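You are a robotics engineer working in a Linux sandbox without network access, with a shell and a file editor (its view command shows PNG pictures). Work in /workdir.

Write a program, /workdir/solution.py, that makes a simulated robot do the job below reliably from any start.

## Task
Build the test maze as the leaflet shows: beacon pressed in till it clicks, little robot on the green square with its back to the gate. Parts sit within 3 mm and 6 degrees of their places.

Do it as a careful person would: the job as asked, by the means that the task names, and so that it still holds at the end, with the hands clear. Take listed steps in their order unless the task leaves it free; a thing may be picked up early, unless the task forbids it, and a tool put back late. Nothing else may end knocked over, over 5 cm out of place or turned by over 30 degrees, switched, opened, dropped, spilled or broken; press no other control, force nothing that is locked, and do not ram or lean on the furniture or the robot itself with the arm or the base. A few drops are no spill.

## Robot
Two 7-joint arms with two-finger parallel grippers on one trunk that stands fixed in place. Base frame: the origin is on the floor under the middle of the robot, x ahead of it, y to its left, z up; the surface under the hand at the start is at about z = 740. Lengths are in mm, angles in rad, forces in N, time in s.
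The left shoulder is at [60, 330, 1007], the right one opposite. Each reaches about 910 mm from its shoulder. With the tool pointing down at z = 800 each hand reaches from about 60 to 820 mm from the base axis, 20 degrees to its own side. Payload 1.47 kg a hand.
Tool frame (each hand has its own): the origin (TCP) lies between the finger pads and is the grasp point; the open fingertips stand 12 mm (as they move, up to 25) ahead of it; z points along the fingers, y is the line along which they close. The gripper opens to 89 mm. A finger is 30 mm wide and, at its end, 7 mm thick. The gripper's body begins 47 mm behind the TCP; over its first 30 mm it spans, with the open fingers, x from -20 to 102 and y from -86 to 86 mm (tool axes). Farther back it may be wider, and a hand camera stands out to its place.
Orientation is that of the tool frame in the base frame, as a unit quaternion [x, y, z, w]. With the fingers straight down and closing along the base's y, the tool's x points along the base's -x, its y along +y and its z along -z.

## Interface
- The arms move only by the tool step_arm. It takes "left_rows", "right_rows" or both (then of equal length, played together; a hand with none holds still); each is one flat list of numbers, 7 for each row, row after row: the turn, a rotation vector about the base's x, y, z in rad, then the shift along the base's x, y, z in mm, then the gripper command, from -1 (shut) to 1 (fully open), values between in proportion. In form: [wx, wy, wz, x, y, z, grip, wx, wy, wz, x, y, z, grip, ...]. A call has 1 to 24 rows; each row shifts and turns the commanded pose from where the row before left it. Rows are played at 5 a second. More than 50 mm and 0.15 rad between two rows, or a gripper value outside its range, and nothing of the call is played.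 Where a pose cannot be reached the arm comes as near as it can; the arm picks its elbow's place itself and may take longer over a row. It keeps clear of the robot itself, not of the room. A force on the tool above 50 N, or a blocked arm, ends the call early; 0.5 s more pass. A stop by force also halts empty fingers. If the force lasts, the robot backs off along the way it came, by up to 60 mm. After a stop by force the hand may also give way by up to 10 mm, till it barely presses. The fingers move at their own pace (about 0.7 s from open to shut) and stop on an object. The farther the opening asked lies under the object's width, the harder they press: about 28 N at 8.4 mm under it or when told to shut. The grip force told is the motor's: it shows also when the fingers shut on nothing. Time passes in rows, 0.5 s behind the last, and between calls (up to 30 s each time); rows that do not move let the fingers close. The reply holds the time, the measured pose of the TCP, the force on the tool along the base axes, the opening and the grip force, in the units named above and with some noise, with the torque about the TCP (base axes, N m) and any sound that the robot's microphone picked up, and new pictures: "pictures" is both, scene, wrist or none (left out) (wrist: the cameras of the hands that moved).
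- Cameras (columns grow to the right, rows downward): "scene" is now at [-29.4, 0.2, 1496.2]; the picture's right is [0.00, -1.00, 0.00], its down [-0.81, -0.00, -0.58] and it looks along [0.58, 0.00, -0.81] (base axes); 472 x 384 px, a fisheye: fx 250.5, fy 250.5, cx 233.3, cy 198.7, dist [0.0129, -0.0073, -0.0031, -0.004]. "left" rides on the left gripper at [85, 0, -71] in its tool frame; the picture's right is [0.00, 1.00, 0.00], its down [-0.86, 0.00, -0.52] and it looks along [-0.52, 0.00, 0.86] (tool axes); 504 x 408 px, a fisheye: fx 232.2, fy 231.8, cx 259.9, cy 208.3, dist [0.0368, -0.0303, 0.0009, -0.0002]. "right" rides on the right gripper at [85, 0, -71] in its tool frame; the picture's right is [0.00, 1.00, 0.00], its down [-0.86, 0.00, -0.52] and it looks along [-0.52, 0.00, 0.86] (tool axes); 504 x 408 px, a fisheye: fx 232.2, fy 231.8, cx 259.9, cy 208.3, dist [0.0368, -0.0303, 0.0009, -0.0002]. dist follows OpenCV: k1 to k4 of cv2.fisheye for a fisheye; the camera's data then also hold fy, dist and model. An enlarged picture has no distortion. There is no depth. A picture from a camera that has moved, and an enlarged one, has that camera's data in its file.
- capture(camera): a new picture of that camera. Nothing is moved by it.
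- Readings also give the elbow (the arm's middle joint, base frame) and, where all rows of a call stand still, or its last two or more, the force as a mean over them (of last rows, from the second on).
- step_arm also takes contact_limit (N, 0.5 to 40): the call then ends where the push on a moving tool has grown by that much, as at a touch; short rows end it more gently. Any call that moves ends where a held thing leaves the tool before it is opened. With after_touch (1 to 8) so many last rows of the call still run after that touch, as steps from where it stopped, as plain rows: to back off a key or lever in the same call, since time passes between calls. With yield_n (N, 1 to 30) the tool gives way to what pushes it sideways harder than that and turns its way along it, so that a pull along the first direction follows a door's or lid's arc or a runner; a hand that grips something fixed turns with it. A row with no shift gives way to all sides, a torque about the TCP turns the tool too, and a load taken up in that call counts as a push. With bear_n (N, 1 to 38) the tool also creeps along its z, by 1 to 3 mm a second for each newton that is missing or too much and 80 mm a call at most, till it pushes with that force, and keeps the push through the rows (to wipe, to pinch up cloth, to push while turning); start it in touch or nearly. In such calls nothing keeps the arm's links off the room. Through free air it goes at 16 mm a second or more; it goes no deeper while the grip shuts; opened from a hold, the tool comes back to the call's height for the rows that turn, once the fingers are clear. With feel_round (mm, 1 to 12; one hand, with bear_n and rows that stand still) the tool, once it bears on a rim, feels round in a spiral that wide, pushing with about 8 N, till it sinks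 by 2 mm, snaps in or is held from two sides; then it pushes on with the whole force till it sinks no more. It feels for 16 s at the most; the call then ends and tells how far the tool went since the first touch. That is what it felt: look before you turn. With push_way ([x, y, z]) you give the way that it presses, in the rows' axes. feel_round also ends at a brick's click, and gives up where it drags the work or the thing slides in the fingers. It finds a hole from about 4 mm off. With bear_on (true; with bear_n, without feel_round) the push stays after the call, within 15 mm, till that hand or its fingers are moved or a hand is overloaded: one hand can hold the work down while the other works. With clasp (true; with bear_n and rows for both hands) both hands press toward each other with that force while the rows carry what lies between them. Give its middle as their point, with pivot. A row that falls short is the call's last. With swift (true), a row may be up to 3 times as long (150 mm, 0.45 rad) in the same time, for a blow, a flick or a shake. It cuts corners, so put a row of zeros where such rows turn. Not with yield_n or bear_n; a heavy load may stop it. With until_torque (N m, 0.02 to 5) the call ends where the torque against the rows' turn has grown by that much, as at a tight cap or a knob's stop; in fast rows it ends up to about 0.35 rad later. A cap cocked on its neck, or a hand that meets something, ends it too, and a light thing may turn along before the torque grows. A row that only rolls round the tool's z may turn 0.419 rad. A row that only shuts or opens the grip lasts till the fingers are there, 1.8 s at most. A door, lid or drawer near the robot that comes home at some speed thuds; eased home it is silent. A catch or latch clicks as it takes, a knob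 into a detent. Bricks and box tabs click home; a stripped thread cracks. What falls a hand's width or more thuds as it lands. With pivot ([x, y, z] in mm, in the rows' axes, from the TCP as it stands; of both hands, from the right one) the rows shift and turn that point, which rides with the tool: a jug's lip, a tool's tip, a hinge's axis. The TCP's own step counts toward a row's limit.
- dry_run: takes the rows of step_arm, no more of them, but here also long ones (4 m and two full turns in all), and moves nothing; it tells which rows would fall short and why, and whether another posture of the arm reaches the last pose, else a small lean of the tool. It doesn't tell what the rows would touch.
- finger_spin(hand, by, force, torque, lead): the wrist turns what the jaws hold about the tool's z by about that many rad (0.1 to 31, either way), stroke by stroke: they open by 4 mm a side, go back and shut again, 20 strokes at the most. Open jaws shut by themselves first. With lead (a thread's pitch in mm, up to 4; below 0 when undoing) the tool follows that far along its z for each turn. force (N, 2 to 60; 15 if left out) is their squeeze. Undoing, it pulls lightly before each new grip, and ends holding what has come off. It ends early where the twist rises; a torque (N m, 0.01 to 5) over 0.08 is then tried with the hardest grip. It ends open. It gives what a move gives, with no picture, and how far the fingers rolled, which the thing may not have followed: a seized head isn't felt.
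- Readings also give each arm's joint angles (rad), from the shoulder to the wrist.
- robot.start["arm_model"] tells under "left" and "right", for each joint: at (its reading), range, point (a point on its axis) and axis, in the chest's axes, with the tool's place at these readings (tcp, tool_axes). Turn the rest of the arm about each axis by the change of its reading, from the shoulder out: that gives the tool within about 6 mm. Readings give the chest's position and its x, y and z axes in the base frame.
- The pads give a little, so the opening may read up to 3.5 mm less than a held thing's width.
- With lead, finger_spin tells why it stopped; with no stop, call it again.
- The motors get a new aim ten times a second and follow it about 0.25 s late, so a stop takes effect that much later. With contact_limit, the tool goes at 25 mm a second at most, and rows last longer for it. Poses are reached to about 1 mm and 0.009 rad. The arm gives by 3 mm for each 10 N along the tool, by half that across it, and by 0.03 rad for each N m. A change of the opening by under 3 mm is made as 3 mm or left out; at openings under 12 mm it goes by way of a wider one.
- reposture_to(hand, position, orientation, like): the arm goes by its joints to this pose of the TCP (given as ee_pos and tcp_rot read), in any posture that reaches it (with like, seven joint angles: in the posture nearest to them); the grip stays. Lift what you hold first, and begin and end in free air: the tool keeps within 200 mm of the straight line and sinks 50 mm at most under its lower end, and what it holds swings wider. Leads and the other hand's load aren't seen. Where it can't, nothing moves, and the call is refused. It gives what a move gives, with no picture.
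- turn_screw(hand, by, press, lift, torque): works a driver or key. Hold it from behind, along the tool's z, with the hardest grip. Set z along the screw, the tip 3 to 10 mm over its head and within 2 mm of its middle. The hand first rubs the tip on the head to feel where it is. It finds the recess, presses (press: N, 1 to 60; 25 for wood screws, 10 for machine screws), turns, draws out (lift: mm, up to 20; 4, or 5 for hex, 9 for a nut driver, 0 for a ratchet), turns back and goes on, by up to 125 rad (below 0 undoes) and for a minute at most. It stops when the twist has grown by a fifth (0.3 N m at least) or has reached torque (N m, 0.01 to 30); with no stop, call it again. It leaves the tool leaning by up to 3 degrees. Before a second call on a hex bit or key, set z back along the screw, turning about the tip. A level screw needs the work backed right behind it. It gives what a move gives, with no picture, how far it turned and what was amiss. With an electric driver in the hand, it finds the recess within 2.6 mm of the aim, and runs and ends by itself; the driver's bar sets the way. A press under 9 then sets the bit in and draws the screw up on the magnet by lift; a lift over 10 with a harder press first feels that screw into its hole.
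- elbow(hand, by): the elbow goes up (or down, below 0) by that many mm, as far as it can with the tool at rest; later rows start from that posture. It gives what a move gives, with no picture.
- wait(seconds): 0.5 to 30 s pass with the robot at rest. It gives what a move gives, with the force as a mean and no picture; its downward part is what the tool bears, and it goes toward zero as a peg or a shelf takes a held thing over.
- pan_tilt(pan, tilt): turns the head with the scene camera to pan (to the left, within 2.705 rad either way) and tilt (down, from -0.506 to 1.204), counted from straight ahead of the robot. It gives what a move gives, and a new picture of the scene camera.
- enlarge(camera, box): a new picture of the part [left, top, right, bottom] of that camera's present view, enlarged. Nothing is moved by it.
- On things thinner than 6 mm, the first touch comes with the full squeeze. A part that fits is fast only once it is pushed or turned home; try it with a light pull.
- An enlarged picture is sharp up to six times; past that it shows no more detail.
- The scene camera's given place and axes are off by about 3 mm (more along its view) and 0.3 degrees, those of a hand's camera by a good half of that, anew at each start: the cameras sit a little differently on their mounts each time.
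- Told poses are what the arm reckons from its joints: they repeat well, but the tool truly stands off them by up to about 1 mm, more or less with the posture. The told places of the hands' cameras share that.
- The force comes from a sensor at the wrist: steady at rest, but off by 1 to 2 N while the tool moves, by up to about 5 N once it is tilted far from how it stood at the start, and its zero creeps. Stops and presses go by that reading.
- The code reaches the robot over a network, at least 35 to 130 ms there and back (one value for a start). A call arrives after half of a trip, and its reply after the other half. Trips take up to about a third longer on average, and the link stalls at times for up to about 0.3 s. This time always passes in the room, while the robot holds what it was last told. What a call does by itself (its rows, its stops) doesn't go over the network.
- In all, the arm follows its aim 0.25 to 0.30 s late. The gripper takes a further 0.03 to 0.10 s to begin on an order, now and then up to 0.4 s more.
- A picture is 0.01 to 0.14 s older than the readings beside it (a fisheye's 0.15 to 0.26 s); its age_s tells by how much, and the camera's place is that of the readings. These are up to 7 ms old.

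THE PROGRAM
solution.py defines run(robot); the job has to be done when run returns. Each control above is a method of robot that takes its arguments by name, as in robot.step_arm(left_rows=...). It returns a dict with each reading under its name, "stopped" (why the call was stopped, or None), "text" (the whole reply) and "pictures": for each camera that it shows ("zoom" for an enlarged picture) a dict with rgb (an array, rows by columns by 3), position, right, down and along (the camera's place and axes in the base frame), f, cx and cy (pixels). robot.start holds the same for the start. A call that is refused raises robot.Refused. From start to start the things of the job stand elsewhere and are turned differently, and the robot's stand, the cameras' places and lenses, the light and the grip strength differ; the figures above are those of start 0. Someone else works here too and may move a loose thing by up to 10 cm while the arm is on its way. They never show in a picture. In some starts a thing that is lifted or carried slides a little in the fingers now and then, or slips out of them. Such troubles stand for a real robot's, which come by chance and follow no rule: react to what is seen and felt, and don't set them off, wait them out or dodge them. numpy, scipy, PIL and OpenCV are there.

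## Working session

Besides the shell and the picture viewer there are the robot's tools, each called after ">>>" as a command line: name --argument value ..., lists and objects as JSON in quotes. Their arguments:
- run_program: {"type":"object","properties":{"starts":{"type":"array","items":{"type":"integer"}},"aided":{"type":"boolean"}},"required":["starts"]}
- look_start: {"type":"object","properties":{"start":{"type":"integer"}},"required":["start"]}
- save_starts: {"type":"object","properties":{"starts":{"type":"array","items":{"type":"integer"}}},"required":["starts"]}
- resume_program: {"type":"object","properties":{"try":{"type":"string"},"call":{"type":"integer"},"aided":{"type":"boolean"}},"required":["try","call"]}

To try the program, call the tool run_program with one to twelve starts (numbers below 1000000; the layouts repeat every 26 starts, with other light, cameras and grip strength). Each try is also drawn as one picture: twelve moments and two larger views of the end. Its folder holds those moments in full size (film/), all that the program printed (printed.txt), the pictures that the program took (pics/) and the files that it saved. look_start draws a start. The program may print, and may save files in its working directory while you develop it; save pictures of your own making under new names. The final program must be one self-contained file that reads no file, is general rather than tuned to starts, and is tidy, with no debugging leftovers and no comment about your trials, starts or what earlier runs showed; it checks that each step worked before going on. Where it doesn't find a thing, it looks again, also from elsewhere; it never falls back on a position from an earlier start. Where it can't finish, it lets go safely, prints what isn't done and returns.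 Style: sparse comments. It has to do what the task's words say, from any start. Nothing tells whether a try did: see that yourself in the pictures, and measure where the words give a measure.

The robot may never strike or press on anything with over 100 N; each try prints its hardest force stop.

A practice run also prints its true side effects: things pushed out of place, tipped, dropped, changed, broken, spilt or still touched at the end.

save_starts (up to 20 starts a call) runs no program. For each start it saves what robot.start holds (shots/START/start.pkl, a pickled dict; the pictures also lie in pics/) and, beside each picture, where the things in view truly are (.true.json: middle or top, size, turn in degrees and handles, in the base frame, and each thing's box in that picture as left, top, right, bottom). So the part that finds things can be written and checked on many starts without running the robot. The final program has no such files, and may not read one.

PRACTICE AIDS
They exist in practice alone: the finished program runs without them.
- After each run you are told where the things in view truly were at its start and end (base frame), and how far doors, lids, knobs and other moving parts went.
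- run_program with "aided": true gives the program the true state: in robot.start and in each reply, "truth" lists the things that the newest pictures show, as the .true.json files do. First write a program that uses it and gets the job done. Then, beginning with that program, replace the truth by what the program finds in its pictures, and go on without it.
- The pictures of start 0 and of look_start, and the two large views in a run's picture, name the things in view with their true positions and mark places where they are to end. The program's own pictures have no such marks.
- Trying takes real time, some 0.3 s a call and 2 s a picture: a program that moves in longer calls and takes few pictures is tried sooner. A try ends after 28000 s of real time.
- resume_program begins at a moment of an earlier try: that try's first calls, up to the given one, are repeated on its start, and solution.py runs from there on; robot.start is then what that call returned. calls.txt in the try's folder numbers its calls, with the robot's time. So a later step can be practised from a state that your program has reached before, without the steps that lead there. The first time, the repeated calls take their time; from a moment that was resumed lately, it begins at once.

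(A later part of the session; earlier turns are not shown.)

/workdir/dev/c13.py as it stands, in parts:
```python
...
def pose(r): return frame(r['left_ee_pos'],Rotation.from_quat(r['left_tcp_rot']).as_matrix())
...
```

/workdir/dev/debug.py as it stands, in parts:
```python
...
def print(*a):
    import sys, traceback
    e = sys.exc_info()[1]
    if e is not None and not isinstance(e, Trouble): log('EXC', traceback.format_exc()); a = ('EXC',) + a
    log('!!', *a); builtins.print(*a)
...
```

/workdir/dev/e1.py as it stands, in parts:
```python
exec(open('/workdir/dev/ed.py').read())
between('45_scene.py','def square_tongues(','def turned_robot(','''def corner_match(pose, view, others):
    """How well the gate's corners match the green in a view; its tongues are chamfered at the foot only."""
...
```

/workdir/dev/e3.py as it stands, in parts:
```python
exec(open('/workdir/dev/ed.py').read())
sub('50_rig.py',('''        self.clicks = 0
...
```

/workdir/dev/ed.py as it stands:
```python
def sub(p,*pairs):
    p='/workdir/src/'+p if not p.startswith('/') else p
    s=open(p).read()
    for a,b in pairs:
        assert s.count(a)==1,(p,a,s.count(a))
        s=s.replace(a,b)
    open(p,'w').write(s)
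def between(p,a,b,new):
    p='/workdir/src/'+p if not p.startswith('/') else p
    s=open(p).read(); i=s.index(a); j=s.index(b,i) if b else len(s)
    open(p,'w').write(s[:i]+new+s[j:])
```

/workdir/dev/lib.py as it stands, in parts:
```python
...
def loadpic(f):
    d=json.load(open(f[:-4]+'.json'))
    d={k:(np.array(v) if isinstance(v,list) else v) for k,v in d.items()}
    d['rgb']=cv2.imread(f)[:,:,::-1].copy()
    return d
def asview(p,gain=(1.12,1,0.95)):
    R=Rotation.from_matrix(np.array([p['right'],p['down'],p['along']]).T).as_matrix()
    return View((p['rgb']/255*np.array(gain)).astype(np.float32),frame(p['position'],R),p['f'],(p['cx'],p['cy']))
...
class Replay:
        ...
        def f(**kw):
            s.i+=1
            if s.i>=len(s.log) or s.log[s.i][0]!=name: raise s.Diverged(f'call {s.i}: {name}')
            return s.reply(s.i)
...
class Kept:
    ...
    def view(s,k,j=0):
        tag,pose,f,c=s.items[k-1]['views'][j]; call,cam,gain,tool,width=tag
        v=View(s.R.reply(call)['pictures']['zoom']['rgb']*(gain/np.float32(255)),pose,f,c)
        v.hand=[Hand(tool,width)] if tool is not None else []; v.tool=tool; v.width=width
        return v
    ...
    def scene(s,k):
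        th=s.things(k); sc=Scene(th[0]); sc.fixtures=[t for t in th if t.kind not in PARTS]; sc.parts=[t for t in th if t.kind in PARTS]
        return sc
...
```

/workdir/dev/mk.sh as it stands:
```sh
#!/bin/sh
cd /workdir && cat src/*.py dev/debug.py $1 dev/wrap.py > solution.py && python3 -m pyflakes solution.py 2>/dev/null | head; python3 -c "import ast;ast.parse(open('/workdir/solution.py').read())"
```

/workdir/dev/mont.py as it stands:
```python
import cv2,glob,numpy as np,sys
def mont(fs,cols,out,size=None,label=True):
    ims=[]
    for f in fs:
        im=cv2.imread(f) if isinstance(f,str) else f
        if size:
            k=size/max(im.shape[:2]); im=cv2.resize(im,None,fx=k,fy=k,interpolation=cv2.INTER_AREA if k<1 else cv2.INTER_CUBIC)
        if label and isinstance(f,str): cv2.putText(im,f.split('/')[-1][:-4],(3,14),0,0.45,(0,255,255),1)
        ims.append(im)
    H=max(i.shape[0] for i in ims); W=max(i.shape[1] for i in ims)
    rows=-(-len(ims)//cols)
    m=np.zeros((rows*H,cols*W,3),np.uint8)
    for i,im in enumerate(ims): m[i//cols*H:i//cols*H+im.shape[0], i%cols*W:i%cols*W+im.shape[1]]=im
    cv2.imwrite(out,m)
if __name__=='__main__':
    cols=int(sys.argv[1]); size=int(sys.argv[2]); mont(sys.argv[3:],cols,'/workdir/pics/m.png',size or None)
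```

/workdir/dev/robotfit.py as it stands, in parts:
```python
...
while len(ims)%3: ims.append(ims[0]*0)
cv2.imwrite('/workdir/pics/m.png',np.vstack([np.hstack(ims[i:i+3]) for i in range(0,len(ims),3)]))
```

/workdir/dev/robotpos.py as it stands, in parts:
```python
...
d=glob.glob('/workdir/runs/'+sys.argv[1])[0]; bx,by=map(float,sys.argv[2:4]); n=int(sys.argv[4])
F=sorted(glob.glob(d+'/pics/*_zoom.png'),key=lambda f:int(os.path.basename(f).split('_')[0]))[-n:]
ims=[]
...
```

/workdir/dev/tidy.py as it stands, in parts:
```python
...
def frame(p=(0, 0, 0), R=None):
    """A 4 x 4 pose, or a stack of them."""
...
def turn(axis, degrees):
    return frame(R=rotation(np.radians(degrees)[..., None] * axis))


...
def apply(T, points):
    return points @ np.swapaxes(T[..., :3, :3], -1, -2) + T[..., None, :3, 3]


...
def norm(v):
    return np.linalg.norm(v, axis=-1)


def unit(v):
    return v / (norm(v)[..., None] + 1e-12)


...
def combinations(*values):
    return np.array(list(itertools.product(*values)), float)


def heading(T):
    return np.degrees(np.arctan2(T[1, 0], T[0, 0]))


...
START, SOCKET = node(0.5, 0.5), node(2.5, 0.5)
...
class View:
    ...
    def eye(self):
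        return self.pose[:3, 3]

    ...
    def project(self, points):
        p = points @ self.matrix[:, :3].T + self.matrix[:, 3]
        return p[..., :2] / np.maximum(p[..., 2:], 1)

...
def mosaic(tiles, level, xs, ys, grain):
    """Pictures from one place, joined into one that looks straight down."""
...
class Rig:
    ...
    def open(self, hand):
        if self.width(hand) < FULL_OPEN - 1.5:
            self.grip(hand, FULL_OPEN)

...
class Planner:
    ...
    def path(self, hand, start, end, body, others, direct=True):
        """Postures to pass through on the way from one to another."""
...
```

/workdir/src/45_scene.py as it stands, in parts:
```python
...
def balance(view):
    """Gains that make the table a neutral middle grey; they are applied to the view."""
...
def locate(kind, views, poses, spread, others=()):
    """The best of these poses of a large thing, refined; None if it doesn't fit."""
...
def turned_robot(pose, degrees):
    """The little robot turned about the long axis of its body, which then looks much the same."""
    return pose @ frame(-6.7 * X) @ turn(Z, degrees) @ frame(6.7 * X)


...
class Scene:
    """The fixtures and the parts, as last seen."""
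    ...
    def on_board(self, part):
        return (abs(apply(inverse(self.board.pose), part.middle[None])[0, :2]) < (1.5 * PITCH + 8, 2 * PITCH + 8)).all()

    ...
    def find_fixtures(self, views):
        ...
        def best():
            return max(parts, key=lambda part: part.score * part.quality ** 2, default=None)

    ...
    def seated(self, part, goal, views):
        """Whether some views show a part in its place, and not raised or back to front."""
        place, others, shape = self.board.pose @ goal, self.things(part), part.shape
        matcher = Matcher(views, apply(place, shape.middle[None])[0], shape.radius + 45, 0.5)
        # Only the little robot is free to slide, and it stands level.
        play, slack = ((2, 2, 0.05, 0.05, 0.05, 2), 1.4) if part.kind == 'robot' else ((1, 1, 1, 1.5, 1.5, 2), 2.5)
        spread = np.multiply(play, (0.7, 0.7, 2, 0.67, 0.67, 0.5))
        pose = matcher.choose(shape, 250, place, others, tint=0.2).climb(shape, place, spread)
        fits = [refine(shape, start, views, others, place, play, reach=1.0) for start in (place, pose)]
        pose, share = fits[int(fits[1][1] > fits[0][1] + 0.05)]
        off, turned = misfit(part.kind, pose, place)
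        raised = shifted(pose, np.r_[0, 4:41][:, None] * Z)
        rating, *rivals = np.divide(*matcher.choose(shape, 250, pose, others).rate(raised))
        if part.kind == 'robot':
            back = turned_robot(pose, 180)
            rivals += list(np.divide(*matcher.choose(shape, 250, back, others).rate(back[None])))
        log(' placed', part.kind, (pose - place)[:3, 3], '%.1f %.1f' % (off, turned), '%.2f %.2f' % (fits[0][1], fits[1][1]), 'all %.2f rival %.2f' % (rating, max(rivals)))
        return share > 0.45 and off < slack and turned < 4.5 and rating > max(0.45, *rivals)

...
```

```bash
cd /workdir; export OMP_NUM_THREADS=1; cat > dev/robotseat.py <<'EOF'
exec(open('/workdir/dev/lib.py').read())
L=[]
def log(*a): L.append(a)
for d in sorted(sum([glob.glob('/workdir/runs/'+p+'*') for p in sys.argv[1:]],[])):
    if not os.path.exists(d+'/kept.pkl'): continue
    K=Kept(d); out=[]
    for k,it in enumerate(K.items,1):
        kinds=[e[0] for e in it['extra']]
        if it['name']=='placed' and kinds[0]=='robot': V=[K.view(k)]
        elif it['name']=='review' and k>len(K.items)-2: V=[K.view(k,j) for j in range(4)]
        else: continue
        sc=K.scene(k); r=[p for p in sc.parts if p.kind=='robot']
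        if not r or not sc.on_board(r[0]): continue
        goal=frame(START+0.7*X); ok=sc.seated(r[0],goal,V); a=L[-1]
        neg=[int(sc.seated(r[0],goal@g,V)) for g in (frame((-3,0,0)),frame((0,3,0)),frame((0,-3,0)),frame((6,0,0)),turn(Z,8),turn(Z,90),turned_robot(np.eye(4),180))]
        out.append(f"{it['name'][:3]} {int(ok)} [{a[3]}|{a[4]}|{a[5][4:]}] {''.join(map(str,neg))}")
    print(os.path.basename(d)[4:],'  '.join(out),flush=True)
EOF
(python3 dev/robotseat.py 037 039 > /tmp/a.txt 2>&1 &  python3 dev/robotseat.py 038 041 > /tmp/b.txt 2>&1; wait); cat /tmp/a.txt /tmp/b.txt | sed 's/ rival//g'
```

```text
start104 pla 1 [1.3 0.1|0.49 0.66|0.77 0.50] 0000000  rev 1 [1.3 0.1|0.64 0.75|0.60 0.47] 0000000
start105 pla 0 [0.4 0.2|0.40 0.40|0.66 0.49] 0000000  pla 1 [0.2 0.2|0.51 0.42|0.73 0.51] 0000000  rev 1 [1.4 0.0|0.64 0.66|0.61 0.40] 0000000
start106 pla 1 [0.2 0.8|0.60 0.59|0.77 0.53] 0000000  pla 0 [0.3 0.5|0.02 0.04|-0.48 -0.48] 0000000  pla 0 [0.2 0.1|0.37 0.38|0.70 0.55] 0000000  rev 1 [0.4 0.4|0.65 0.64|0.62 0.35] 0000000  pla 1 [0.1 0.3|0.53 0.54|0.79 0.57] 0000000
start108 pla 1 [0.2 0.4|0.72 0.73|0.59 0.33] 0000000  rev 0 [1.6 0.6|0.59 0.73|0.61 0.46] 0000000
start109 pla 1 [0.5 0.5|0.65 0.66|0.78 0.50] 0000000  rev 1 [0.6 0.7|0.62 0.62|0.61 0.39] 0000000  rev 1 [0.6 0.6|0.67 0.67|0.83 0.67] 0000000
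start110 pla 1 [0.3 0.3|0.49 0.46|0.67 0.55] 0000000  rev 0 [1.6 0.7|0.32 0.67|0.61 0.39] 0000000  rev 0 [1.7 0.4|0.20 0.65|0.84 0.69] 0000000
start113 pla 1 [0.3 0.5|0.53 0.53|0.72 0.55] 0000000  rev 1 [1.0 0.8|0.72 0.69|0.72 0.51] 0000000
start114 
start116 pla 1 [1.2 0.0|0.52 0.66|0.70 0.57] 0000000  rev 0 [1.6 0.0|0.64 0.66|0.57 0.39] 0100000  rev 0 [1.7 0.4|0.33 0.62|0.81 0.62] 0100000
start141 pla 0 [0.4 0.1|0.42 0.41|0.62 0.56] 0000000
start142 pla 1 [1.4 0.1|0.60 0.71|0.77 0.57] 0000000  rev 0 [2.0 0.6|0.56 0.65|0.61 0.43] 0100000  rev 0 [1.9 0.3|0.41 0.66|0.84 0.67] 0100000
start157 pla 0 [0.5 0.1|0.45 0.43|0.68 0.50] 0000000  rev 1 [0.8 0.0|0.69 0.66|0.59 0.40] 0000000
start163 pla 1 [0.4 0.4|0.68 0.68|0.72 0.57] 0000000  rev 1 [0.8 0.1|0.72 0.72|0.57 0.41] 0000000
start165 pla 1 [0.7 0.0|0.50 0.52|0.69 0.52] 0000000  rev 1 [0.9 0.5|0.64 0.64|0.72 0.49] 0000000
start167 pla 1 [0.4 0.3|0.46 0.44|0.68 0.54] 0000000  rev 1 [1.1 0.4|0.63 0.60|0.66 0.43] 0000000
start130 pla 1 [1.1 0.2|0.60 0.70|0.78 0.52] 0000000  rev 1 [0.8 0.8|0.61 0.64|0.62 0.35] 0000000
start131 pla 0 [0.5 0.1|0.39 0.41|0.64 0.51] 0000000  pla 1 [0.4 0.2|0.51 0.47|0.71 0.51] 0000000  rev 1 [0.7 0.2|0.67 0.65|0.58 0.49] 0000000  rev 1 [0.8 0.5|0.65 0.64|0.83 0.65] 0000000
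start132 pla 1 [0.0 0.1|0.68 0.68|0.71 0.46] 0000000  rev 0 [1.5 0.4|0.53 0.65|0.61 0.45] 0000000  rev 0 [1.5 0.4|0.21 0.66|0.82 0.66] 0000000
start133 pla 1 [0.2 0.2|0.66 0.66|0.62 0.33] 0000000  rev 1 [1.3 0.2|0.60 0.64|0.67 0.48] 0000000  rev 1 [1.0 0.1|0.57 0.57|0.78 0.57] 0000000
start134 pla 1 [1.0 0.2|0.62 0.72|0.59 0.34] 0000000  rev 1 [1.3 0.3|0.75 0.75|0.59 0.43] 0000000
start135 pla 1 [0.7 0.5|0.66 0.70|0.80 0.51] 0000000  rev 1 [0.7 0.6|0.62 0.62|0.63 0.39] 0000000
start136 pla 1 [0.6 0.1|0.48 0.49|0.65 0.55] 0000000  rev 0 [1.8 0.3|0.28 0.72|0.62 0.41] 0000000  rev 0 [1.9 0.4|0.16 0.66|0.83 0.65] 0000100
start137 pla 1 [0.5 0.5|0.67 0.60|0.71 0.54] 0000000  rev 1 [1.0 0.2|0.65 0.64|0.57 0.38] 0000000
start138 pla 1 [1.3 0.3|0.36 0.52|0.74 0.51] 0000000  rev 0 [1.4 0.2|0.54 0.53|0.71 0.50] 0000000
start139 pla 1 [0.3 0.3|0.50 0.50|0.75 0.55] 0000000  rev 1 [0.8 0.3|0.72 0.71|0.72 0.51] 0000000  rev 1 [1.1 0.5|0.60 0.60|0.84 0.68] 0000000
start140 pla 1 [0.5 0.6|0.62 0.60|0.80 0.49] 0000000  rev 1 [0.8 0.9|0.59 0.60|0.62 0.37] 0000000
start141 pla 0 [0.2 0.2|0.49 0.53|0.45 0.39] 0000000
start141 pla 1 [0.3 0.3|0.47 0.44|0.49 0.48] 0000000  rev 1 [0.4 0.3|0.65 0.63|0.65 0.43] 0000000  rev 1 [0.3 0.4|0.61 0.57|0.75 0.50] 0000000
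start160 pla 1 [0.8 0.1|0.65 0.69|0.61 0.31] 0000000  rev 0 [1.9 0.9|0.73 0.71|0.73 0.51] 0000000  rev 0 [2.1 0.6|0.42 0.53|0.70 0.48] 0000000
start186 pla 1 [0.1 0.4|0.62 0.62|0.59 0.36] 0000000  rev 1 [0.5 0.3|0.55 0.54|0.71 0.49] 0000000
start191 pla 1 [0.5 0.2|0.68 0.68|0.67 0.37] 0000000  rev 1 [1.0 0.1|0.65 0.65|0.63 0.47] 0000000  rev 0 [0.5 0.0|0.43 0.48|0.77 0.65] 0000000
start193 pla 1 [0.1 0.1|0.48 0.48|0.62 0.52] 0000000  rev 1 [0.3 0.2|0.68 0.66|0.62 0.48] 0000000  rev 1 [0.1 0.6|0.55 0.54|0.77 0.54] 0000000
start217 pla 1 [0.3 0.8|0.71 0.71|0.63 0.37] 0000000  rev 1 [0.6 1.3|0.71 0.72|0.73 0.50] 0000000  rev 0 [0.9 1.1|0.34 0.44|0.79 0.63] 0000000
```

```bash
cd /workdir; export OMP_NUM_THREADS=1; python3 - <<'EOF'
exec(open('dev/ed.py').read())
sub('45_scene.py',
("""        # Only the little robot is free to slide, and it stands level.
        play, slack = ((2, 2, 0.05, 0.05, 0.05, 2), 1.4) if part.kind == 'robot' else ((1, 1, 1, 1.5, 1.5, 2), 2.5)
""","""        # Only the little robot is free to slide; it stands level, and its edges show less well.
        free = part.kind == 'robot'
        play, slack, least = ((2, 2, 0.05, 0.05, 0.05, 2), 1.4, 0.3) if free else ((1, 1, 1, 1.5, 1.5, 2), 2.5, 0.45)
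"""),
("""        if part.kind == 'robot':
            back =""","""        if free:
            back ="""),
("return share > 0.45 and off < slack","return share > least and off < slack"))
EOF
python3 dev/final.py
cat > dev/leaflets.py <<'EOF'
"""The leaflet of each run, rectified from its best survey pictures."""
exec(open('/workdir/dev/lib.py').read())
ims=[]
for a in sys.argv[1:]:
    d=glob.glob('/workdir/runs/'+a)[0]
    F=sorted(glob.glob(d+'/pics/*_zoom.png'),key=lambda f:int(os.path.basename(f).split('_')[0]))
    V=[asview(loadpic(f),(1,1,1)) for f in F[:8]]
    view=mosaic(V,750,(270,960),(-640,640),0.85); g=balance(view)
    grid=combinations(range(470,780,7),range(-231,232,7),[755],range(-12,13,3))
    board=locate('board',[view],frame(grid[:,:3])@turn(Z,grid[:,3]),(3,3,0.1,0.02,0.02,1))
    sc=Scene(board); sc.find_fixtures([view]); L=[f for f in sc.fixtures if f.kind=='leaflet'][0]
    print(a,board.pose[:3,3],heading(board.pose),L.pose[:3,3])
    u,v=np.meshgrid(np.linspace(210,-210,560),np.linspace(297,0,396))
    P=apply(L.pose,np.dstack([0*u,u,v]).reshape(-1,3)).reshape(u.shape+(3,))
    V=[asview(loadpic(f),(1,1,1)) for f in F[:40]]
    out=np.zeros(P.shape,np.float32); best=np.full(u.shape,1e9)
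    for w in V:
        uv=w.project(P.reshape(-1,3)).reshape(u.shape+(2,)).astype(np.float32)
        ok=(uv>0).all(2)&(uv<w.size-1).all(2)&(((P-w.eye)@w.pose[:3,2])>0)
        dist=norm(P-w.eye)/np.maximum(unit(w.eye-P)@-L.pose[:3,0],0.01)
        use=ok&(dist<best-1); out[use]=cv2.remap(w.image,uv[...,0],uv[...,1],cv2.INTER_LINEAR)[use]; best[use]=dist[use]
    out/=np.percentile(out[out.max(2)>0],95,axis=0)
    im=np.clip(out**0.8*255,0,255).astype(np.uint8)[:,:,::-1].copy(); cv2.putText(im,a,(200,18),0,0.6,(255,0,255),2); ims.append(im)
while len(ims)%3: ims.append(ims[0]*0)
cv2.imwrite('/workdir/pics/m.png',np.vstack([np.hstack(ims[i:i+3]) for i in range(0,len(ims),3)]))
EOF
python3 dev/leaflets.py 041_start217 042_start13 042_start14 042_start15
```

```text
2526 lines
041_start217 [614.07 -51.52 755.6 ] -0.24847875037754497 [791.51  -9.97 745.77]
042_start13 [621.84 -47.5  755.88] -0.044882030158666805 [803.73  -1.25 745.99]
042_start14 [617.99  47.11 755.85] -0.06997536033254209 [819.54  58.88 747.41]
042_start15 [619.   -54.67 755.78] 0.032399429003069795 [817.3  -79.06 747.56]
```

View /workdir/pics/m.png

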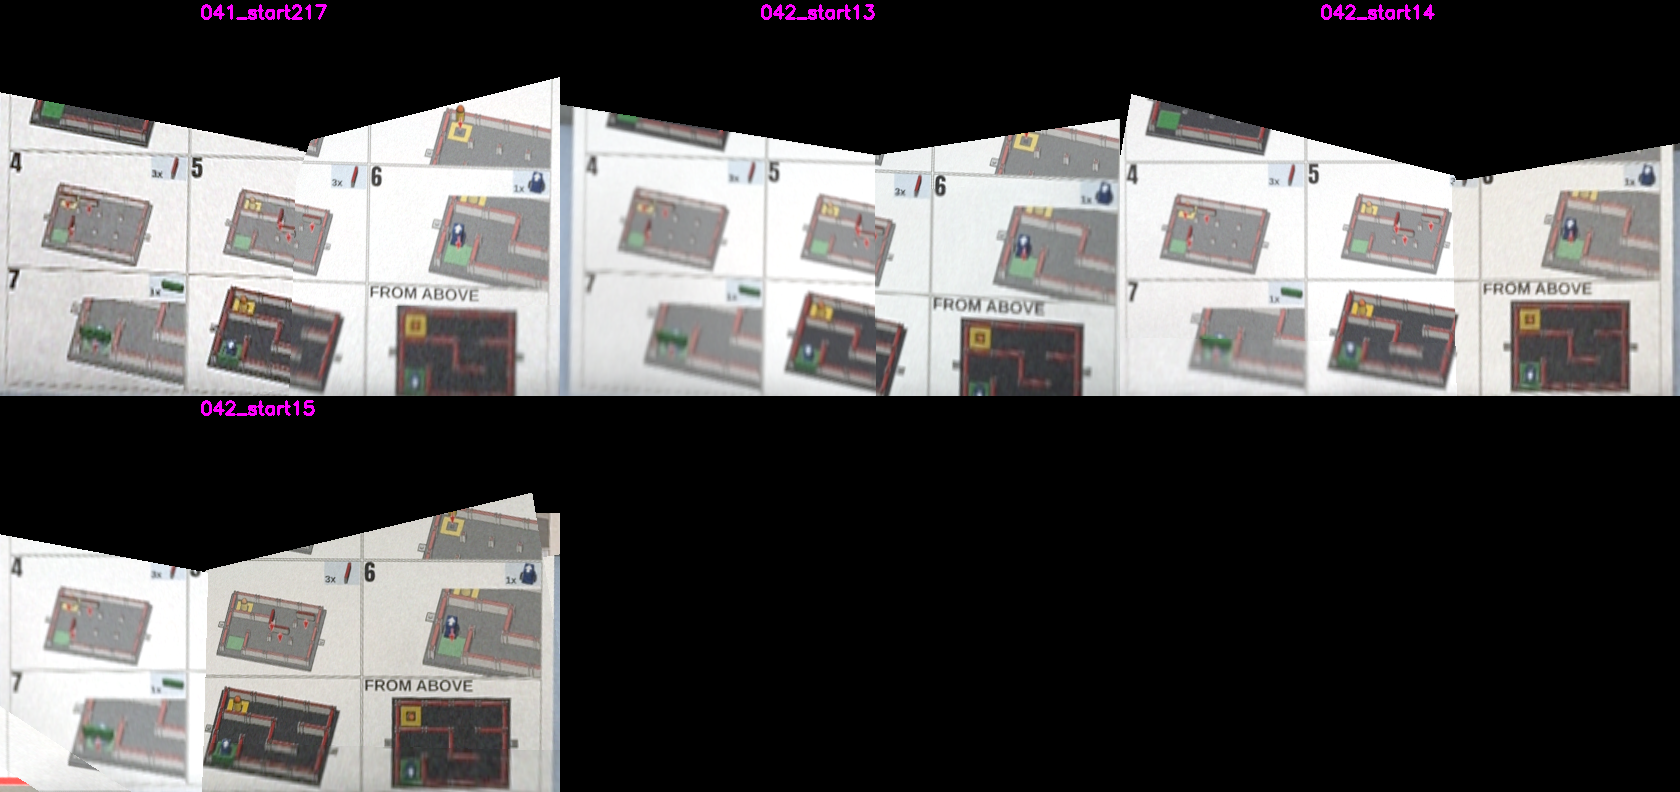

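```bash
cd /workdir; sh dev/mk.sh
```

```text
(no output)
```

>>> run_program --starts '[39,40,41,182,183,184,185,187,188,189,190,192]'

```text
start 39: the program ran to its end; ended at 970 s after 594 calls; force stops 0; side effects: none; picture: runs/050_start39/film.png
truly, at the start (base frame, mm): maze post middle [476.0, 402.0, 763.0], turned -177.0 degrees; maze post middle [765.0, 306.0, 763.0], turned 81.0 degrees; maze post middle [734.0, 239.0, 763.0], turned 158.0 degrees; maze post middle [404.0, -4.0, 763.0], turned 169.0 degrees; maze post middle [387.0, 188.0, 763.0], turned 37.0 degrees; maze post middle [608.0, 420.0, 763.0], turned 61.0 degrees; maze wall middle [460.0, -460.0, 758.0], turned -127.0 degrees; maze wall middle [785.0, -356.0, 745.0], turned 75.0 degrees; maze wall middle [728.0, -273.0, 758.0], turned -166.0 degrees; maze wall middle [689.0, -499.0, 758.0], turned 36.0 degrees; maze wall middle [567.0, -300.0, 765.0], turned 60.0 degrees; maze wall middle [906.0, -340.0, 758.0], turned -133.0 degrees; green gate middle [368.0, -181.0, 758.0], turned 100.0 degrees; little robot middle [431.0, 288.0, 766.0], turned -129.0 degrees; beacon middle [638.0, 324.0, 752.0], turned -2.0 degrees; wall holder middle [615.0, -350.0, 747.0], turned -90.0 degrees
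truly, at the end (base frame, mm): maze post middle [658.0, 34.0, 768.0], turned -180.0 degrees; maze post middle [574.0, -50.0, 768.0], turned -1.0 degrees; maze post middle [658.0, -50.0, 768.0], turned -180.0 degrees; maze post middle [658.0, -134.0, 768.0], turned 90.0 degrees; maze post middle [574.0, -134.0, 768.0], turned 0.0 degrees; maze post middle [574.0, 34.0, 768.0], turned 91.0 degrees; maze wall middle [574.0, -92.0, 773.0], turned -89.0 degrees; maze wall middle [616.0, -51.0, 773.0], turned 180.0 degrees; maze wall middle [658.0, 76.0, 773.0], turned -90.0 degrees; maze wall middle [658.0, -176.0, 773.0], turned 90.0 degrees; maze wall middle [532.0, 34.0, 773.0], turned 0.0 degrees; maze wall middle [659.0, -8.0, 773.0], turned -90.0 degrees; green gate middle [490.0, 76.0, 773.0], turned 90.0 degrees; little robot middle [533.0, 76.0, 781.0], turned -90.0 degrees; beacon middle [700.0, 76.0, 781.0], turned -126.0 degrees
real 1120 cpu 127 calls 595 clock 970

start 40: the program ran to its end; ended at 1506 s after 907 calls; force stops 0; side effects: none; picture: runs/050_start40/film.png
truly, at the start (base frame, mm): maze post middle [424.0, 410.0, 763.0], turned 33.0 degrees; maze post middle [767.0, 273.0, 763.0], turned 140.0 degrees; maze post middle [359.0, 352.0, 763.0], turned 5.0 degrees; maze post middle [368.0, 234.0, 763.0], turned 91.0 degrees; maze post middle [813.0, 347.0, 763.0], turned 122.0 degrees; maze post middle [624.0, 452.0, 763.0], turned 46.0 degrees; maze wall middle [734.0, -328.0, 763.0], turned 128.0 degrees; maze wall middle [402.0, 18.0, 758.0], turned 3.0 degrees; maze wall middle [526.0, -195.0, 762.0], turned 100.0 degrees; maze wall middle [405.0, -304.0, 758.0], turned -16.0 degrees; maze wall middle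 [793.0, -154.0, 745.0], turned 99.0 degrees; maze wall middle [783.0, 76.0, 758.0], turned 99.0 degrees; green gate middle [356.0, -113.0, 758.0], turned 39.0 degrees; little robot middle [668.0, 525.0, 766.0], turned -108.0 degrees; beacon middle [704.0, 447.0, 752.0], turned 158.0 degrees; wall holder middle [623.0, -265.0, 747.0], turned -88.0 degrees
truly, at the end (base frame, mm): maze post middle [658.0, 134.0, 768.0], turned -90.0 degrees; maze post middle [574.0, -34.0, 768.0], turned 90.0 degrees; maze post middle [574.0, 50.0, 768.0], turned 0.0 degrees; maze post middle [658.0, -34.0, 768.0], turned 0.0 degrees; maze post middle [658.0, 50.0, 768.0], turned 90.0 degrees; maze post middle [574.0, 134.0, 768.0], turned 0.0 degrees; maze wall middle [574.0, 8.0, 773.0], turned -89.0 degrees; maze wall middle [659.0, 92.0, 773.0], turned 90.0 degrees; maze wall middle [658.0, -76.0, 773.0], turned 90.0 degrees; maze wall middle [533.0, 134.0, 773.0], turned 180.0 degrees; maze wall middle [617.0, 50.0, 773.0], turned -180.0 degrees; maze wall middle [659.0, 175.0, 773.0], turned 90.0 degrees; green gate middle [490.0, 176.0, 773.0], turned 90.0 degrees; little robot middle [533.0, 176.0, 781.0], turned -90.0 degrees; beacon middle [700.0, 176.0, 781.0], turned 179.0 degrees
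The wall slipped out.
No way was found to bring a wall.
No way was found to bring a wall.
The beacon cannot be pressed.
The beacon cannot be pressed.
The wall slipped out.
No way was found to bring a wall.
real 1626 cpu 315 calls 908 clock 1506

start 41: the program ran to its end; ended at 875 s after 529 calls; force stops 0; side effects: none; picture: runs/050_start41/film.png
truly, at the start (base frame, mm): maze post middle [398.0, 321.0, 763.0], turned -104.0 degrees; maze post middle [418.0, 414.0, 763.0], turned 67.0 degrees; maze post middle [467.0, 237.0, 763.0], turned 165.0 degrees; maze post middle [593.0, 398.0, 763.0], turned -140.0 degrees; maze post middle [739.0, 239.0, 763.0], turned 174.0 degrees; maze post middle [769.0, 171.0, 763.0], turned -153.0 degrees; maze wall middle [831.0, -350.0, 758.0], turned -85.0 degrees; maze wall middle [477.0, -447.0, 758.0], turned -174.0 degrees; maze wall middle [656.0, -467.0, 758.0], turned 5.0 degrees; maze wall middle [382.0, -148.0, 758.0], turned 159.0 degrees; maze wall middle [586.0, -265.0, 758.0], turned -45.0 degrees; maze wall middle [793.0, -431.0, 758.0], turned 152.0 degrees; green gate middle [330.0, -303.0, 758.0], turned 31.0 degrees; little robot middle [725.0, 440.0, 766.0], turned 87.0 degrees; post holder middle [600.0, 250.0, 748.0], turned -90.0 degrees; wall holder middle [615.0, -350.0, 747.0], turned -90.0 degrees
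truly, at the end (base frame, mm): maze post middle [574.0, -50.0, 768.0], turned 180.0 degrees; maze post middle [574.0, 34.0, 768.0], turned 0.0 degrees; maze post middle [574.0, -134.0, 768.0], turned 90.0 degrees; maze post middle [658.0, 34.0, 768.0], turned -180.0 degrees; maze post middle [658.0, -50.0, 768.0], turned 180.0 degrees; maze post middle [658.0, -134.0, 768.0], turned -180.0 degrees; maze wall middle [616.0, -50.0, 773.0], turned 180.0 degrees; maze wall middle [574.0, -92.0, 773.0], turned -89.0 degrees; maze wall middle [658.0, -176.0, 773.0], turned 90.0 degrees; maze wall middle [658.0, 76.0, 773.0], turned -90.0 degrees; maze wall middle [532.0, 34.0, 773.0], turned 0.0 degrees; maze wall middle [659.0, -8.0, 773.0], turned -90.0 degrees; green gate middle [490.0, 76.0, 773.0], turned 90.0 degrees; little robot middle [533.0, 75.0, 781.0], turned -90.0 degrees; beacon middle [700.0, 76.0, 781.0], turned 159.0 degrees
real 984 cpu 103 calls 530 clock 875

start 182: the program ran to its end; ended at 1018 s after 610 calls; force stops 0; side effects: none; picture: runs/050_start182/film.png
truly, at the start (base frame, mm): maze post middle [413.0, 236.0, 763.0], turned 91.0 degrees; maze post middle [562.0, 420.0, 763.0], turned -31.0 degrees; maze post middle [638.0, 397.0, 763.0], turned -11.0 degrees; maze post middle [707.0, 224.0, 763.0], turned 160.0 degrees; maze post middle [746.0, 238.0, 763.0], turned -23.0 degrees; maze post middle [439.0, 303.0, 763.0], turned 137.0 degrees; maze wall middle [389.0, -220.0, 758.0], turned 60.0 degrees; maze wall middle [698.0, -238.0, 763.0], turned -59.0 degrees; maze wall middle [874.0, -180.0, 758.0], turned 118.0 degrees; maze wall middle [480.0, -211.0, 758.0], turned 35.0 degrees; maze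 wall middle [376.0, -325.0, 758.0], turned 87.0 degrees; maze wall middle [786.0, -277.0, 758.0], turned -78.0 degrees; green gate middle [464.0, -304.0, 758.0], turned -93.0 degrees; little robot middle [530.0, 497.0, 766.0], turned 47.0 degrees; beacon middle [435.0, 416.0, 752.0], turned -176.0 degrees; post holder middle [600.0, 300.0, 748.0], turned -90.0 degrees
truly, at the end (base frame, mm): maze post middle [574.0, -84.0, 768.0], turned 0.0 degrees; maze post middle [574.0, 84.0, 768.0], turned 0.0 degrees; maze post middle [658.0, 84.0, 768.0], turned 0.0 degrees; maze post middle [658.0, -84.0, 768.0], turned 180.0 degrees; maze post middle [658.0, 0.0, 768.0], turned 0.0 degrees; maze post middle [574.0, 0.0, 768.0], turned 180.0 degrees; maze wall middle [659.0, 41.0, 773.0], turned 90.0 degrees; maze wall middle [659.0, 126.0, 773.0], turned 90.0 degrees; maze wall middle [617.0, 0.0, 773.0], turned -1.0 degrees; maze wall middle [533.0, 84.0, 773.0], turned 0.0 degrees; maze wall middle [658.0, -125.0, 773.0], turned 90.0 degrees; maze wall middle [574.0, -41.0, 773.0], turned 90.0 degrees; green gate middle [490.0, 126.0, 773.0], turned -90.0 degrees; little robot middle [533.0, 125.0, 781.0], turned -90.0 degrees; beacon middle [700.0, 126.0, 781.0], turned -171.0 degrees
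The beacon sits badly in the hand.
Something is in the way of the beacon.
real 1163 cpu 122 calls 611 clock 1018

start 183: the program ran to its end; ended at 1079 s after 674 calls; force stops 0; side effects: none; picture: runs/050_start183/film.png
truly, at the start (base frame, mm): maze post middle [748.0, 246.0, 763.0], turned 142.0 degrees; maze post middle [675.0, 217.0, 763.0], turned 169.0 degrees; maze post middle [642.0, 451.0, 763.0], turned 90.0 degrees; maze post middle [447.0, 315.0, 763.0], turned -40.0 degrees; maze post middle [555.0, 427.0, 763.0], turned 101.0 degrees; maze post middle [600.0, 421.0, 763.0], turned 86.0 degrees; maze wall middle [418.0, 63.0, 758.0], turned -100.0 degrees; maze wall middle [367.0, -252.0, 758.0], turned -115.0 degrees; maze wall middle [552.0, -223.0, 758.0], turned 159.0 degrees; maze wall middle [721.0, -432.0, 758.0], turned 73.0 degrees; maze wall middle [895.0, -265.0, 758.0], turned -113.0 degrees; maze wall middle [748.0, -223.0, 762.0], turned 74.0 degrees; green gate middle [534.0, -372.0, 745.0], turned -175.0 degrees; little robot middle [401.0, 368.0, 766.0], turned -82.0 degrees; beacon middle [557.0, 203.0, 752.0], turned 88.0 degrees; wall holder middle [615.0, -300.0, 747.0], turned -90.0 degrees
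truly, at the end (base frame, mm): maze post middle [574.0, -84.0, 768.0], turned 180.0 degrees; maze post middle [658.0, -84.0, 768.0], turned -180.0 degrees; maze post middle [574.0, 84.0, 768.0], turned 90.0 degrees; maze post middle [658.0, 0.0, 768.0], turned 90.0 degrees; maze post middle [658.0, 84.0, 768.0], turned 90.0 degrees; maze post middle [574.0, 0.0, 768.0], turned 90.0 degrees; maze wall middle [658.0, 126.0, 773.0], turned 90.0 degrees; maze wall middle [617.0, 0.0, 773.0], turned 0.0 degrees; maze wall middle [659.0, 42.0, 773.0], turned -90.0 degrees; maze wall middle [658.0, -126.0, 773.0], turned -90.0 degrees; maze wall middle [574.0, -42.0, 773.0], turned -90.0 degrees; maze wall middle [533.0, 84.0, 773.0], turned 0.0 degrees; green gate middle [490.0, 126.0, 773.0], turned 90.0 degrees; little robot middle [533.0, 126.0, 781.0], turned -90.0 degrees; beacon middle [700.0, 126.0, 781.0], turned -172.0 degrees
The gate does not go in.
real 1190 cpu 126 calls 675 clock 1079

start 184: the program ran to its end; ended at 974 s after 567 calls; force stops 0; side effects: none; picture: runs/050_start184/film.png
truly, at the start (base frame, mm): maze post middle [547.0, 422.0, 763.0], turned 140.0 degrees; maze post middle [655.0, 450.0, 763.0], turned -129.0 degrees; maze post middle [589.0, 395.0, 763.0], turned 64.0 degrees; maze post middle [396.0, 38.0, 763.0], turned -135.0 degrees; maze post middle [608.0, 214.0, 763.0], turned -92.0 degrees; maze post middle [502.0, 425.0, 763.0], turned 134.0 degrees; maze wall middle [439.0, -296.0, 745.0], turned -62.0 degrees; maze wall middle [536.0, -439.0, 758.0], turned -132.0 degrees; maze wall middle [868.0, -225.0, 758.0], turned 136.0 degrees; maze wall middle [368.0, -129.0, 758.0], turned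 113.0 degrees; maze wall middle [488.0, -227.0, 758.0], turned 1.0 degrees; maze wall middle [632.0, -384.0, 758.0], turned 170.0 degrees; green gate middle [711.0, -221.0, 758.0], turned -8.0 degrees; little robot middle [338.0, 115.0, 766.0], turned 171.0 degrees; beacon middle [762.0, 351.0, 752.0], turned 24.0 degrees; post holder middle [600.0, 300.0, 748.0], turned -90.0 degrees
truly, at the end (base frame, mm): maze post middle [574.0, 0.0, 768.0], turned 92.0 degrees; maze post middle [574.0, 84.0, 768.0], turned 180.0 degrees; maze post middle [658.0, 0.0, 768.0], turned 0.0 degrees; maze post middle [658.0, -84.0, 768.0], turned 90.0 degrees; maze post middle [574.0, -84.0, 768.0], turned 0.0 degrees; maze post middle [658.0, 84.0, 768.0], turned -180.0 degrees; maze wall middle [575.0, -43.0, 773.0], turned -90.0 degrees; maze wall middle [659.0, -126.0, 773.0], turned -90.0 degrees; maze wall middle [617.0, 0.0, 773.0], turned 180.0 degrees; maze wall middle [659.0, 126.0, 773.0], turned 90.0 degrees; maze wall middle [659.0, 42.0, 773.0], turned -90.0 degrees; maze wall middle [533.0, 84.0, 773.0], turned -180.0 degrees; green gate middle [490.0, 126.0, 773.0], turned 90.0 degrees; little robot middle [533.0, 126.0, 781.0], turned -90.0 degrees; beacon middle [700.0, 126.0, 781.0], turned 119.0 degrees
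real 1085 cpu 121 calls 568 clock 974

start 185: the program ran to its end; ended at 1029 s after 604 calls; force stops 0; side effects: none; picture: runs/050_start185/film.png
truly, at the start (base frame, mm): maze post middle [585.0, 247.0, 763.0], turned -76.0 degrees; maze post middle [691.0, 444.0, 763.0], turned -9.0 degrees; maze post middle [545.0, 497.0, 763.0], turned 54.0 degrees; maze post middle [623.0, 264.0, 763.0], turned 31.0 degrees; maze post middle [738.0, 437.0, 763.0], turned -45.0 degrees; maze post middle [469.0, 328.0, 763.0], turned 43.0 degrees; maze wall middle [416.0, -232.0, 758.0], turned -91.0 degrees; maze wall middle [519.0, -380.0, 758.0], turned 51.0 degrees; maze wall middle [637.0, -313.0, 763.0], turned -138.0 degrees; maze wall middle [584.0, -154.0, 758.0], turned 4.0 degrees; maze wall middle [893.0, -223.0, 758.0], turned -63.0 degrees; maze wall middle [817.0, -212.0, 764.0], turned 5.0 degrees; green gate middle [413.0, -53.0, 758.0], turned -124.0 degrees; little robot middle [422.0, 149.0, 766.0], turned 167.0 degrees; beacon middle [500.0, 109.0, 752.0], turned 73.0 degrees; post holder middle [650.0, 350.0, 748.0], turned -90.0 degrees
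truly, at the end (base frame, mm): maze post middle [708.0, -34.0, 768.0], turned 0.0 degrees; maze post middle [708.0, 134.0, 768.0], turned 0.0 degrees; maze post middle [624.0, 134.0, 768.0], turned -1.0 degrees; maze post middle [624.0, -34.0, 768.0], turned 90.0 degrees; maze post middle [624.0, 50.0, 768.0], turned -90.0 degrees; maze post middle [708.0, 50.0, 768.0], turned -90.0 degrees; maze wall middle [709.0, 92.0, 773.0], turned -90.0 degrees; maze wall middle [709.0, -76.0, 773.0], turned 90.0 degrees; maze wall middle [624.0, 8.0, 773.0], turned -89.0 degrees; maze wall middle [709.0, 176.0, 773.0], turned 90.0 degrees; maze wall middle [667.0, 49.0, 773.0], turned 0.0 degrees; maze wall middle [582.0, 134.0, 773.0], turned 0.0 degrees; green gate middle [540.0, 176.0, 773.0], turned -90.0 degrees; little robot middle [582.0, 177.0, 781.0], turned -90.0 degrees; beacon middle [750.0, 176.0, 781.0], turned -152.0 degrees
Something is in the way of the wall.
real 1145 cpu 131 calls 605 clock 1028

start 187: the program ran to its end; ended at 869 s after 525 calls; force stops 0; side effects: none; picture: runs/050_start187/film.png
truly, at the start (base frame, mm): maze post middle [696.0, 392.0, 763.0], turned 35.0 degrees; maze post middle [460.0, 404.0, 763.0], turned -139.0 degrees; maze post middle [765.0, 254.0, 763.0], turned 154.0 degrees; maze post middle [397.0, 54.0, 763.0], turned 81.0 degrees; maze post middle [771.0, 152.0, 763.0], turned 75.0 degrees; maze post middle [776.0, -65.0, 763.0], turned 81.0 degrees; maze wall middle [386.0, -121.0, 758.0], turned 13.0 degrees; maze wall middle [520.0, -251.0, 765.0], turned 80.0 degrees; maze wall middle [447.0, -300.0, 762.0], turned -35.0 degrees; maze wall middle [793.0, -310.0, 745.0],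 turned 63.0 degrees; maze wall middle [678.0, -214.0, 758.0], turned -168.0 degrees; maze wall middle [529.0, -410.0, 758.0], turned -117.0 degrees; green gate middle [610.0, -366.0, 763.0], turned 78.0 degrees; little robot middle [567.0, 479.0, 766.0], turned 18.0 degrees; beacon middle [420.0, 149.0, 752.0], turned 71.0 degrees; wall holder middle [615.0, -300.0, 747.0], turned -90.0 degrees
truly, at the end (base frame, mm): maze post middle [658.0, 84.0, 768.0], turned 0.0 degrees; maze post middle [574.0, 84.0, 768.0], turned -180.0 degrees; maze post middle [574.0, 0.0, 768.0], turned -180.0 degrees; maze post middle [574.0, -84.0, 768.0], turned -91.0 degrees; maze post middle [658.0, 0.0, 768.0], turned 90.0 degrees; maze post middle [658.0, -84.0, 768.0], turned 90.0 degrees; maze wall middle [658.0, 126.0, 773.0], turned 90.0 degrees; maze wall middle [659.0, 42.0, 773.0], turned 90.0 degrees; maze wall middle [617.0, 1.0, 773.0], turned -180.0 degrees; maze wall middle [575.0, -41.0, 773.0], turned -90.0 degrees; maze wall middle [533.0, 84.0, 773.0], turned -180.0 degrees; maze wall middle [658.0, -126.0, 773.0], turned -90.0 degrees; green gate middle [490.0, 126.0, 773.0], turned 90.0 degrees; little robot middle [533.0, 125.0, 781.0], turned -90.0 degrees; beacon middle [700.0, 126.0, 781.0], turned -122.0 degrees
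real 995 cpu 111 calls 526 clock 869

start 188: the program ran to its end; ended at 948 s after 569 calls; force stops 0; side effects: none; picture: runs/050_start188/film.png
truly, at the start (base frame, mm): maze post middle [477.0, 379.0, 763.0], turned -88.0 degrees; maze post middle [561.0, 311.0, 748.0], turned -16.0 degrees; maze post middle [729.0, 344.0, 763.0], turned -134.0 degrees; maze post middle [569.0, 530.0, 763.0], turned 99.0 degrees; maze post middle [717.0, 298.0, 763.0], turned 80.0 degrees; maze post middle [527.0, 502.0, 763.0], turned 78.0 degrees; maze wall middle [537.0, -134.0, 758.0], turned 1.0 degrees; maze wall middle [724.0, -320.0, 758.0], turned -17.0 degrees; maze wall middle [611.0, -316.0, 758.0], turned -32.0 degrees; maze wall middle [358.0, 29.0, 758.0], turned -20.0 degrees; maze wall middle [853.0, -232.0, 758.0], turned 85.0 degrees; maze wall middle [797.0, -265.0, 758.0], turned -114.0 degrees; green gate middle [416.0, -160.0, 758.0], turned 0.0 degrees; little robot middle [700.0, 568.0, 766.0], turned -45.0 degrees; beacon middle [397.0, 303.0, 752.0], turned -28.0 degrees; post holder middle [600.0, 400.0, 748.0], turned -90.0 degrees
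truly, at the end (base frame, mm): maze post middle [574.0, 100.0, 768.0], turned -90.0 degrees; maze post middle [574.0, 16.0, 768.0], turned 180.0 degrees; maze post middle [658.0, 100.0, 768.0], turned -90.0 degrees; maze post middle [574.0, 184.0, 768.0], turned 90.0 degrees; maze post middle [658.0, 16.0, 768.0], turned 180.0 degrees; maze post middle [658.0, 184.0, 768.0], turned 90.0 degrees; maze wall middle [533.0, 183.0, 773.0], turned -1.0 degrees; maze wall middle [658.0, -26.0, 773.0], turned 90.0 degrees; maze wall middle [575.0, 58.0, 773.0], turned 90.0 degrees; maze wall middle [658.0, 226.0, 773.0], turned -90.0 degrees; maze wall middle [617.0, 100.0, 773.0], turned 0.0 degrees; maze wall middle [659.0, 142.0, 773.0], turned -90.0 degrees; green gate middle [490.0, 226.0, 773.0], turned -90.0 degrees; little robot middle [532.0, 226.0, 781.0], turned -91.0 degrees; beacon middle [700.0, 226.0, 781.0], turned 121.0 degrees
The robot slipped out.
real 1104 cpu 133 calls 570 clock 948

start 189: the program ran to its end; ended at 958 s after 584 calls; force stops 0; side effects: none; picture: runs/050_start189/film.png
truly, at the start (base frame, mm): maze post middle [553.0, 448.0, 763.0], turned 9.0 degrees; maze post middle [702.0, 546.0, 763.0], turned -108.0 degrees; maze post middle [701.0, 268.0, 763.0], turned -66.0 degrees; maze post middle [740.0, 467.0, 763.0], turned -23.0 degrees; maze post middle [640.0, 457.0, 763.0], turned 139.0 degrees; maze post middle [781.0, -52.0, 763.0], turned 88.0 degrees; maze wall middle [470.0, -317.0, 745.0], turned 170.0 degrees; maze wall middle [414.0, 65.0, 758.0], turned 26.0 degrees; maze wall middle [835.0, -159.0, 758.0], turned -95.0 degrees; maze wall middle [396.0, -124.0, 758.0], turned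 -45.0 degrees; maze wall middle [898.0, -238.0, 758.0], turned -114.0 degrees; maze wall middle [568.0, -380.0, 758.0], turned -70.0 degrees; green gate middle [616.0, -175.0, 765.0], turned -83.0 degrees; little robot middle [790.0, 406.0, 766.0], turned 173.0 degrees; beacon middle [377.0, 257.0, 752.0], turned 92.0 degrees; post holder middle [600.0, 350.0, 748.0], turned -90.0 degrees
truly, at the end (base frame, mm): maze post middle [658.0, 50.0, 768.0], turned 0.0 degrees; maze post middle [574.0, 134.0, 768.0], turned -90.0 degrees; maze post middle [574.0, -34.0, 768.0], turned 0.0 degrees; maze post middle [658.0, 134.0, 768.0], turned 0.0 degrees; maze post middle [574.0, 50.0, 768.0], turned 90.0 degrees; maze post middle [658.0, -34.0, 768.0], turned 90.0 degrees; maze wall middle [658.0, -76.0, 773.0], turned -90.0 degrees; maze wall middle [659.0, 176.0, 773.0], turned 90.0 degrees; maze wall middle [617.0, 50.0, 773.0], turned 0.0 degrees; maze wall middle [532.0, 134.0, 773.0], turned 0.0 degrees; maze wall middle [575.0, 8.0, 773.0], turned 90.0 degrees; maze wall middle [659.0, 92.0, 773.0], turned 90.0 degrees; green gate middle [490.0, 176.0, 773.0], turned 90.0 degrees; little robot middle [533.0, 177.0, 781.0], turned -90.0 degrees; beacon middle [700.0, 176.0, 781.0], turned -121.0 degrees
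real 1081 cpu 127 calls 585 clock 958

start 190: the program ran to its end; ended at 935 s after 556 calls; force stops 0; side effects: none; picture: runs/050_start190/film.png
truly, at the start (base frame, mm): maze post middle [577.0, 467.0, 763.0], turned 73.0 degrees; maze post middle [622.0, 217.0, 763.0], turned 28.0 degrees; maze post middle [407.0, -20.0, 763.0], turned 45.0 degrees; maze post middle [428.0, 356.0, 763.0], turned -85.0 degrees; maze post middle [427.0, 175.0, 763.0], turned -16.0 degrees; maze post middle [510.0, 513.0, 763.0], turned -2.0 degrees; maze wall middle [351.0, -146.0, 758.0], turned 17.0 degrees; maze wall middle [672.0, -438.0, 758.0], turned 90.0 degrees; maze wall middle [534.0, -370.0, 745.0], turned -170.0 degrees; maze wall middle [780.0, -168.0, 758.0], turned 109.0 degrees; maze wall middle [811.0, -281.0, 758.0], turned -1.0 degrees; maze wall middle [527.0, -403.0, 758.0], turned 4.0 degrees; green gate middle [374.0, -352.0, 758.0], turned 143.0 degrees; little robot middle [354.0, 144.0, 766.0], turned 17.0 degrees; beacon middle [658.0, 0.0, 781.0], turned 60.0 degrees; wall holder middle [615.0, -300.0, 747.0], turned -90.0 degrees
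truly, at the end (base frame, mm): maze post middle [658.0, 84.0, 768.0], turned 90.0 degrees; maze post middle [658.0, 0.0, 768.0], turned 90.0 degrees; maze post middle [658.0, -84.0, 768.0], turned -90.0 degrees; maze post middle [574.0, 0.0, 768.0], turned -90.0 degrees; maze post middle [574.0, -84.0, 768.0], turned -92.0 degrees; maze post middle [574.0, 84.0, 768.0], turned 0.0 degrees; maze wall middle [658.0, 126.0, 773.0], turned 90.0 degrees; maze wall middle [658.0, -126.0, 773.0], turned -90.0 degrees; maze wall middle [617.0, 0.0, 773.0], turned 180.0 degrees; maze wall middle [574.0, -42.0, 773.0], turned 90.0 degrees; maze wall middle [659.0, 42.0, 773.0], turned 90.0 degrees; maze wall middle [532.0, 84.0, 773.0], turned 0.0 degrees; green gate middle [490.0, 126.0, 773.0], turned 90.0 degrees; little robot middle [533.0, 127.0, 781.0], turned -90.0 degrees; beacon middle [700.0, 126.0, 781.0], turned 103.0 degrees
real 1045 cpu 108 calls 557 clock 935

start 192: the program ran to its end; ended at 957 s after 567 calls; force stops 0; side effects: none; picture: runs/050_start192/film.png
truly, at the start (base frame, mm): maze post middle [602.0, 392.0, 763.0], turned 58.0 degrees; maze post middle [532.0, 430.0, 763.0], turned -30.0 degrees; maze post middle [736.0, 245.0, 763.0], turned 23.0 degrees; maze post middle [463.0, 442.0, 763.0], turned 0.0 degrees; maze post middle [419.0, 102.0, 763.0], turned 51.0 degrees; maze post middle [623.0, 206.0, 766.0], turned 52.0 degrees; maze wall middle [543.0, -217.0, 758.0], turned 17.0 degrees; maze wall middle [394.0, -329.0, 758.0], turned 91.0 degrees; maze wall middle [717.0, -210.0, 758.0], turned 6.0 degrees; maze wall middle [394.0, -180.0, 758.0], turned 140.0 degrees; maze wall middle [753.0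, -335.0, 766.0], turned -176.0 degrees; maze wall middle [713.0, -408.0, 758.0], turned -163.0 degrees; green gate middle [400.0, -80.0, 758.0], turned -91.0 degrees; little robot middle [654.0, 491.0, 766.0], turned -14.0 degrees; beacon middle [780.0, 160.0, 752.0], turned -94.0 degrees; post holder middle [600.0, 300.0, 748.0], turned -90.0 degrees
truly, at the end (base frame, mm): maze post middle [574.0, 0.0, 768.0], turned 90.0 degrees; maze post middle [658.0, 84.0, 768.0], turned 0.0 degrees; maze post middle [658.0, 0.0, 768.0], turned 0.0 degrees; maze post middle [574.0, 84.0, 768.0], turned 0.0 degrees; maze post middle [658.0, -84.0, 768.0], turned 90.0 degrees; maze post middle [574.0, -84.0, 768.0], turned 90.0 degrees; maze wall middle [659.0, 42.0, 773.0], turned 90.0 degrees; maze wall middle [617.0, 0.0, 773.0], turned 179.0 degrees; maze wall middle [532.0, 84.0, 773.0], turned 0.0 degrees; maze wall middle [659.0, 126.0, 773.0], turned 90.0 degrees; maze wall middle [575.0, -42.0, 773.0], turned -90.0 degrees; maze wall middle [658.0, -126.0, 773.0], turned -90.0 degrees; green gate middle [490.0, 126.0, 773.0], turned 90.0 degrees; little robot middle [533.0, 125.0, 781.0], turned -90.0 degrees; beacon middle [700.0, 126.0, 781.0], turned -163.0 degrees
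The post slipped out.
The beacon slipped out.
real 1039 cpu 119 calls 568 clock 956
```

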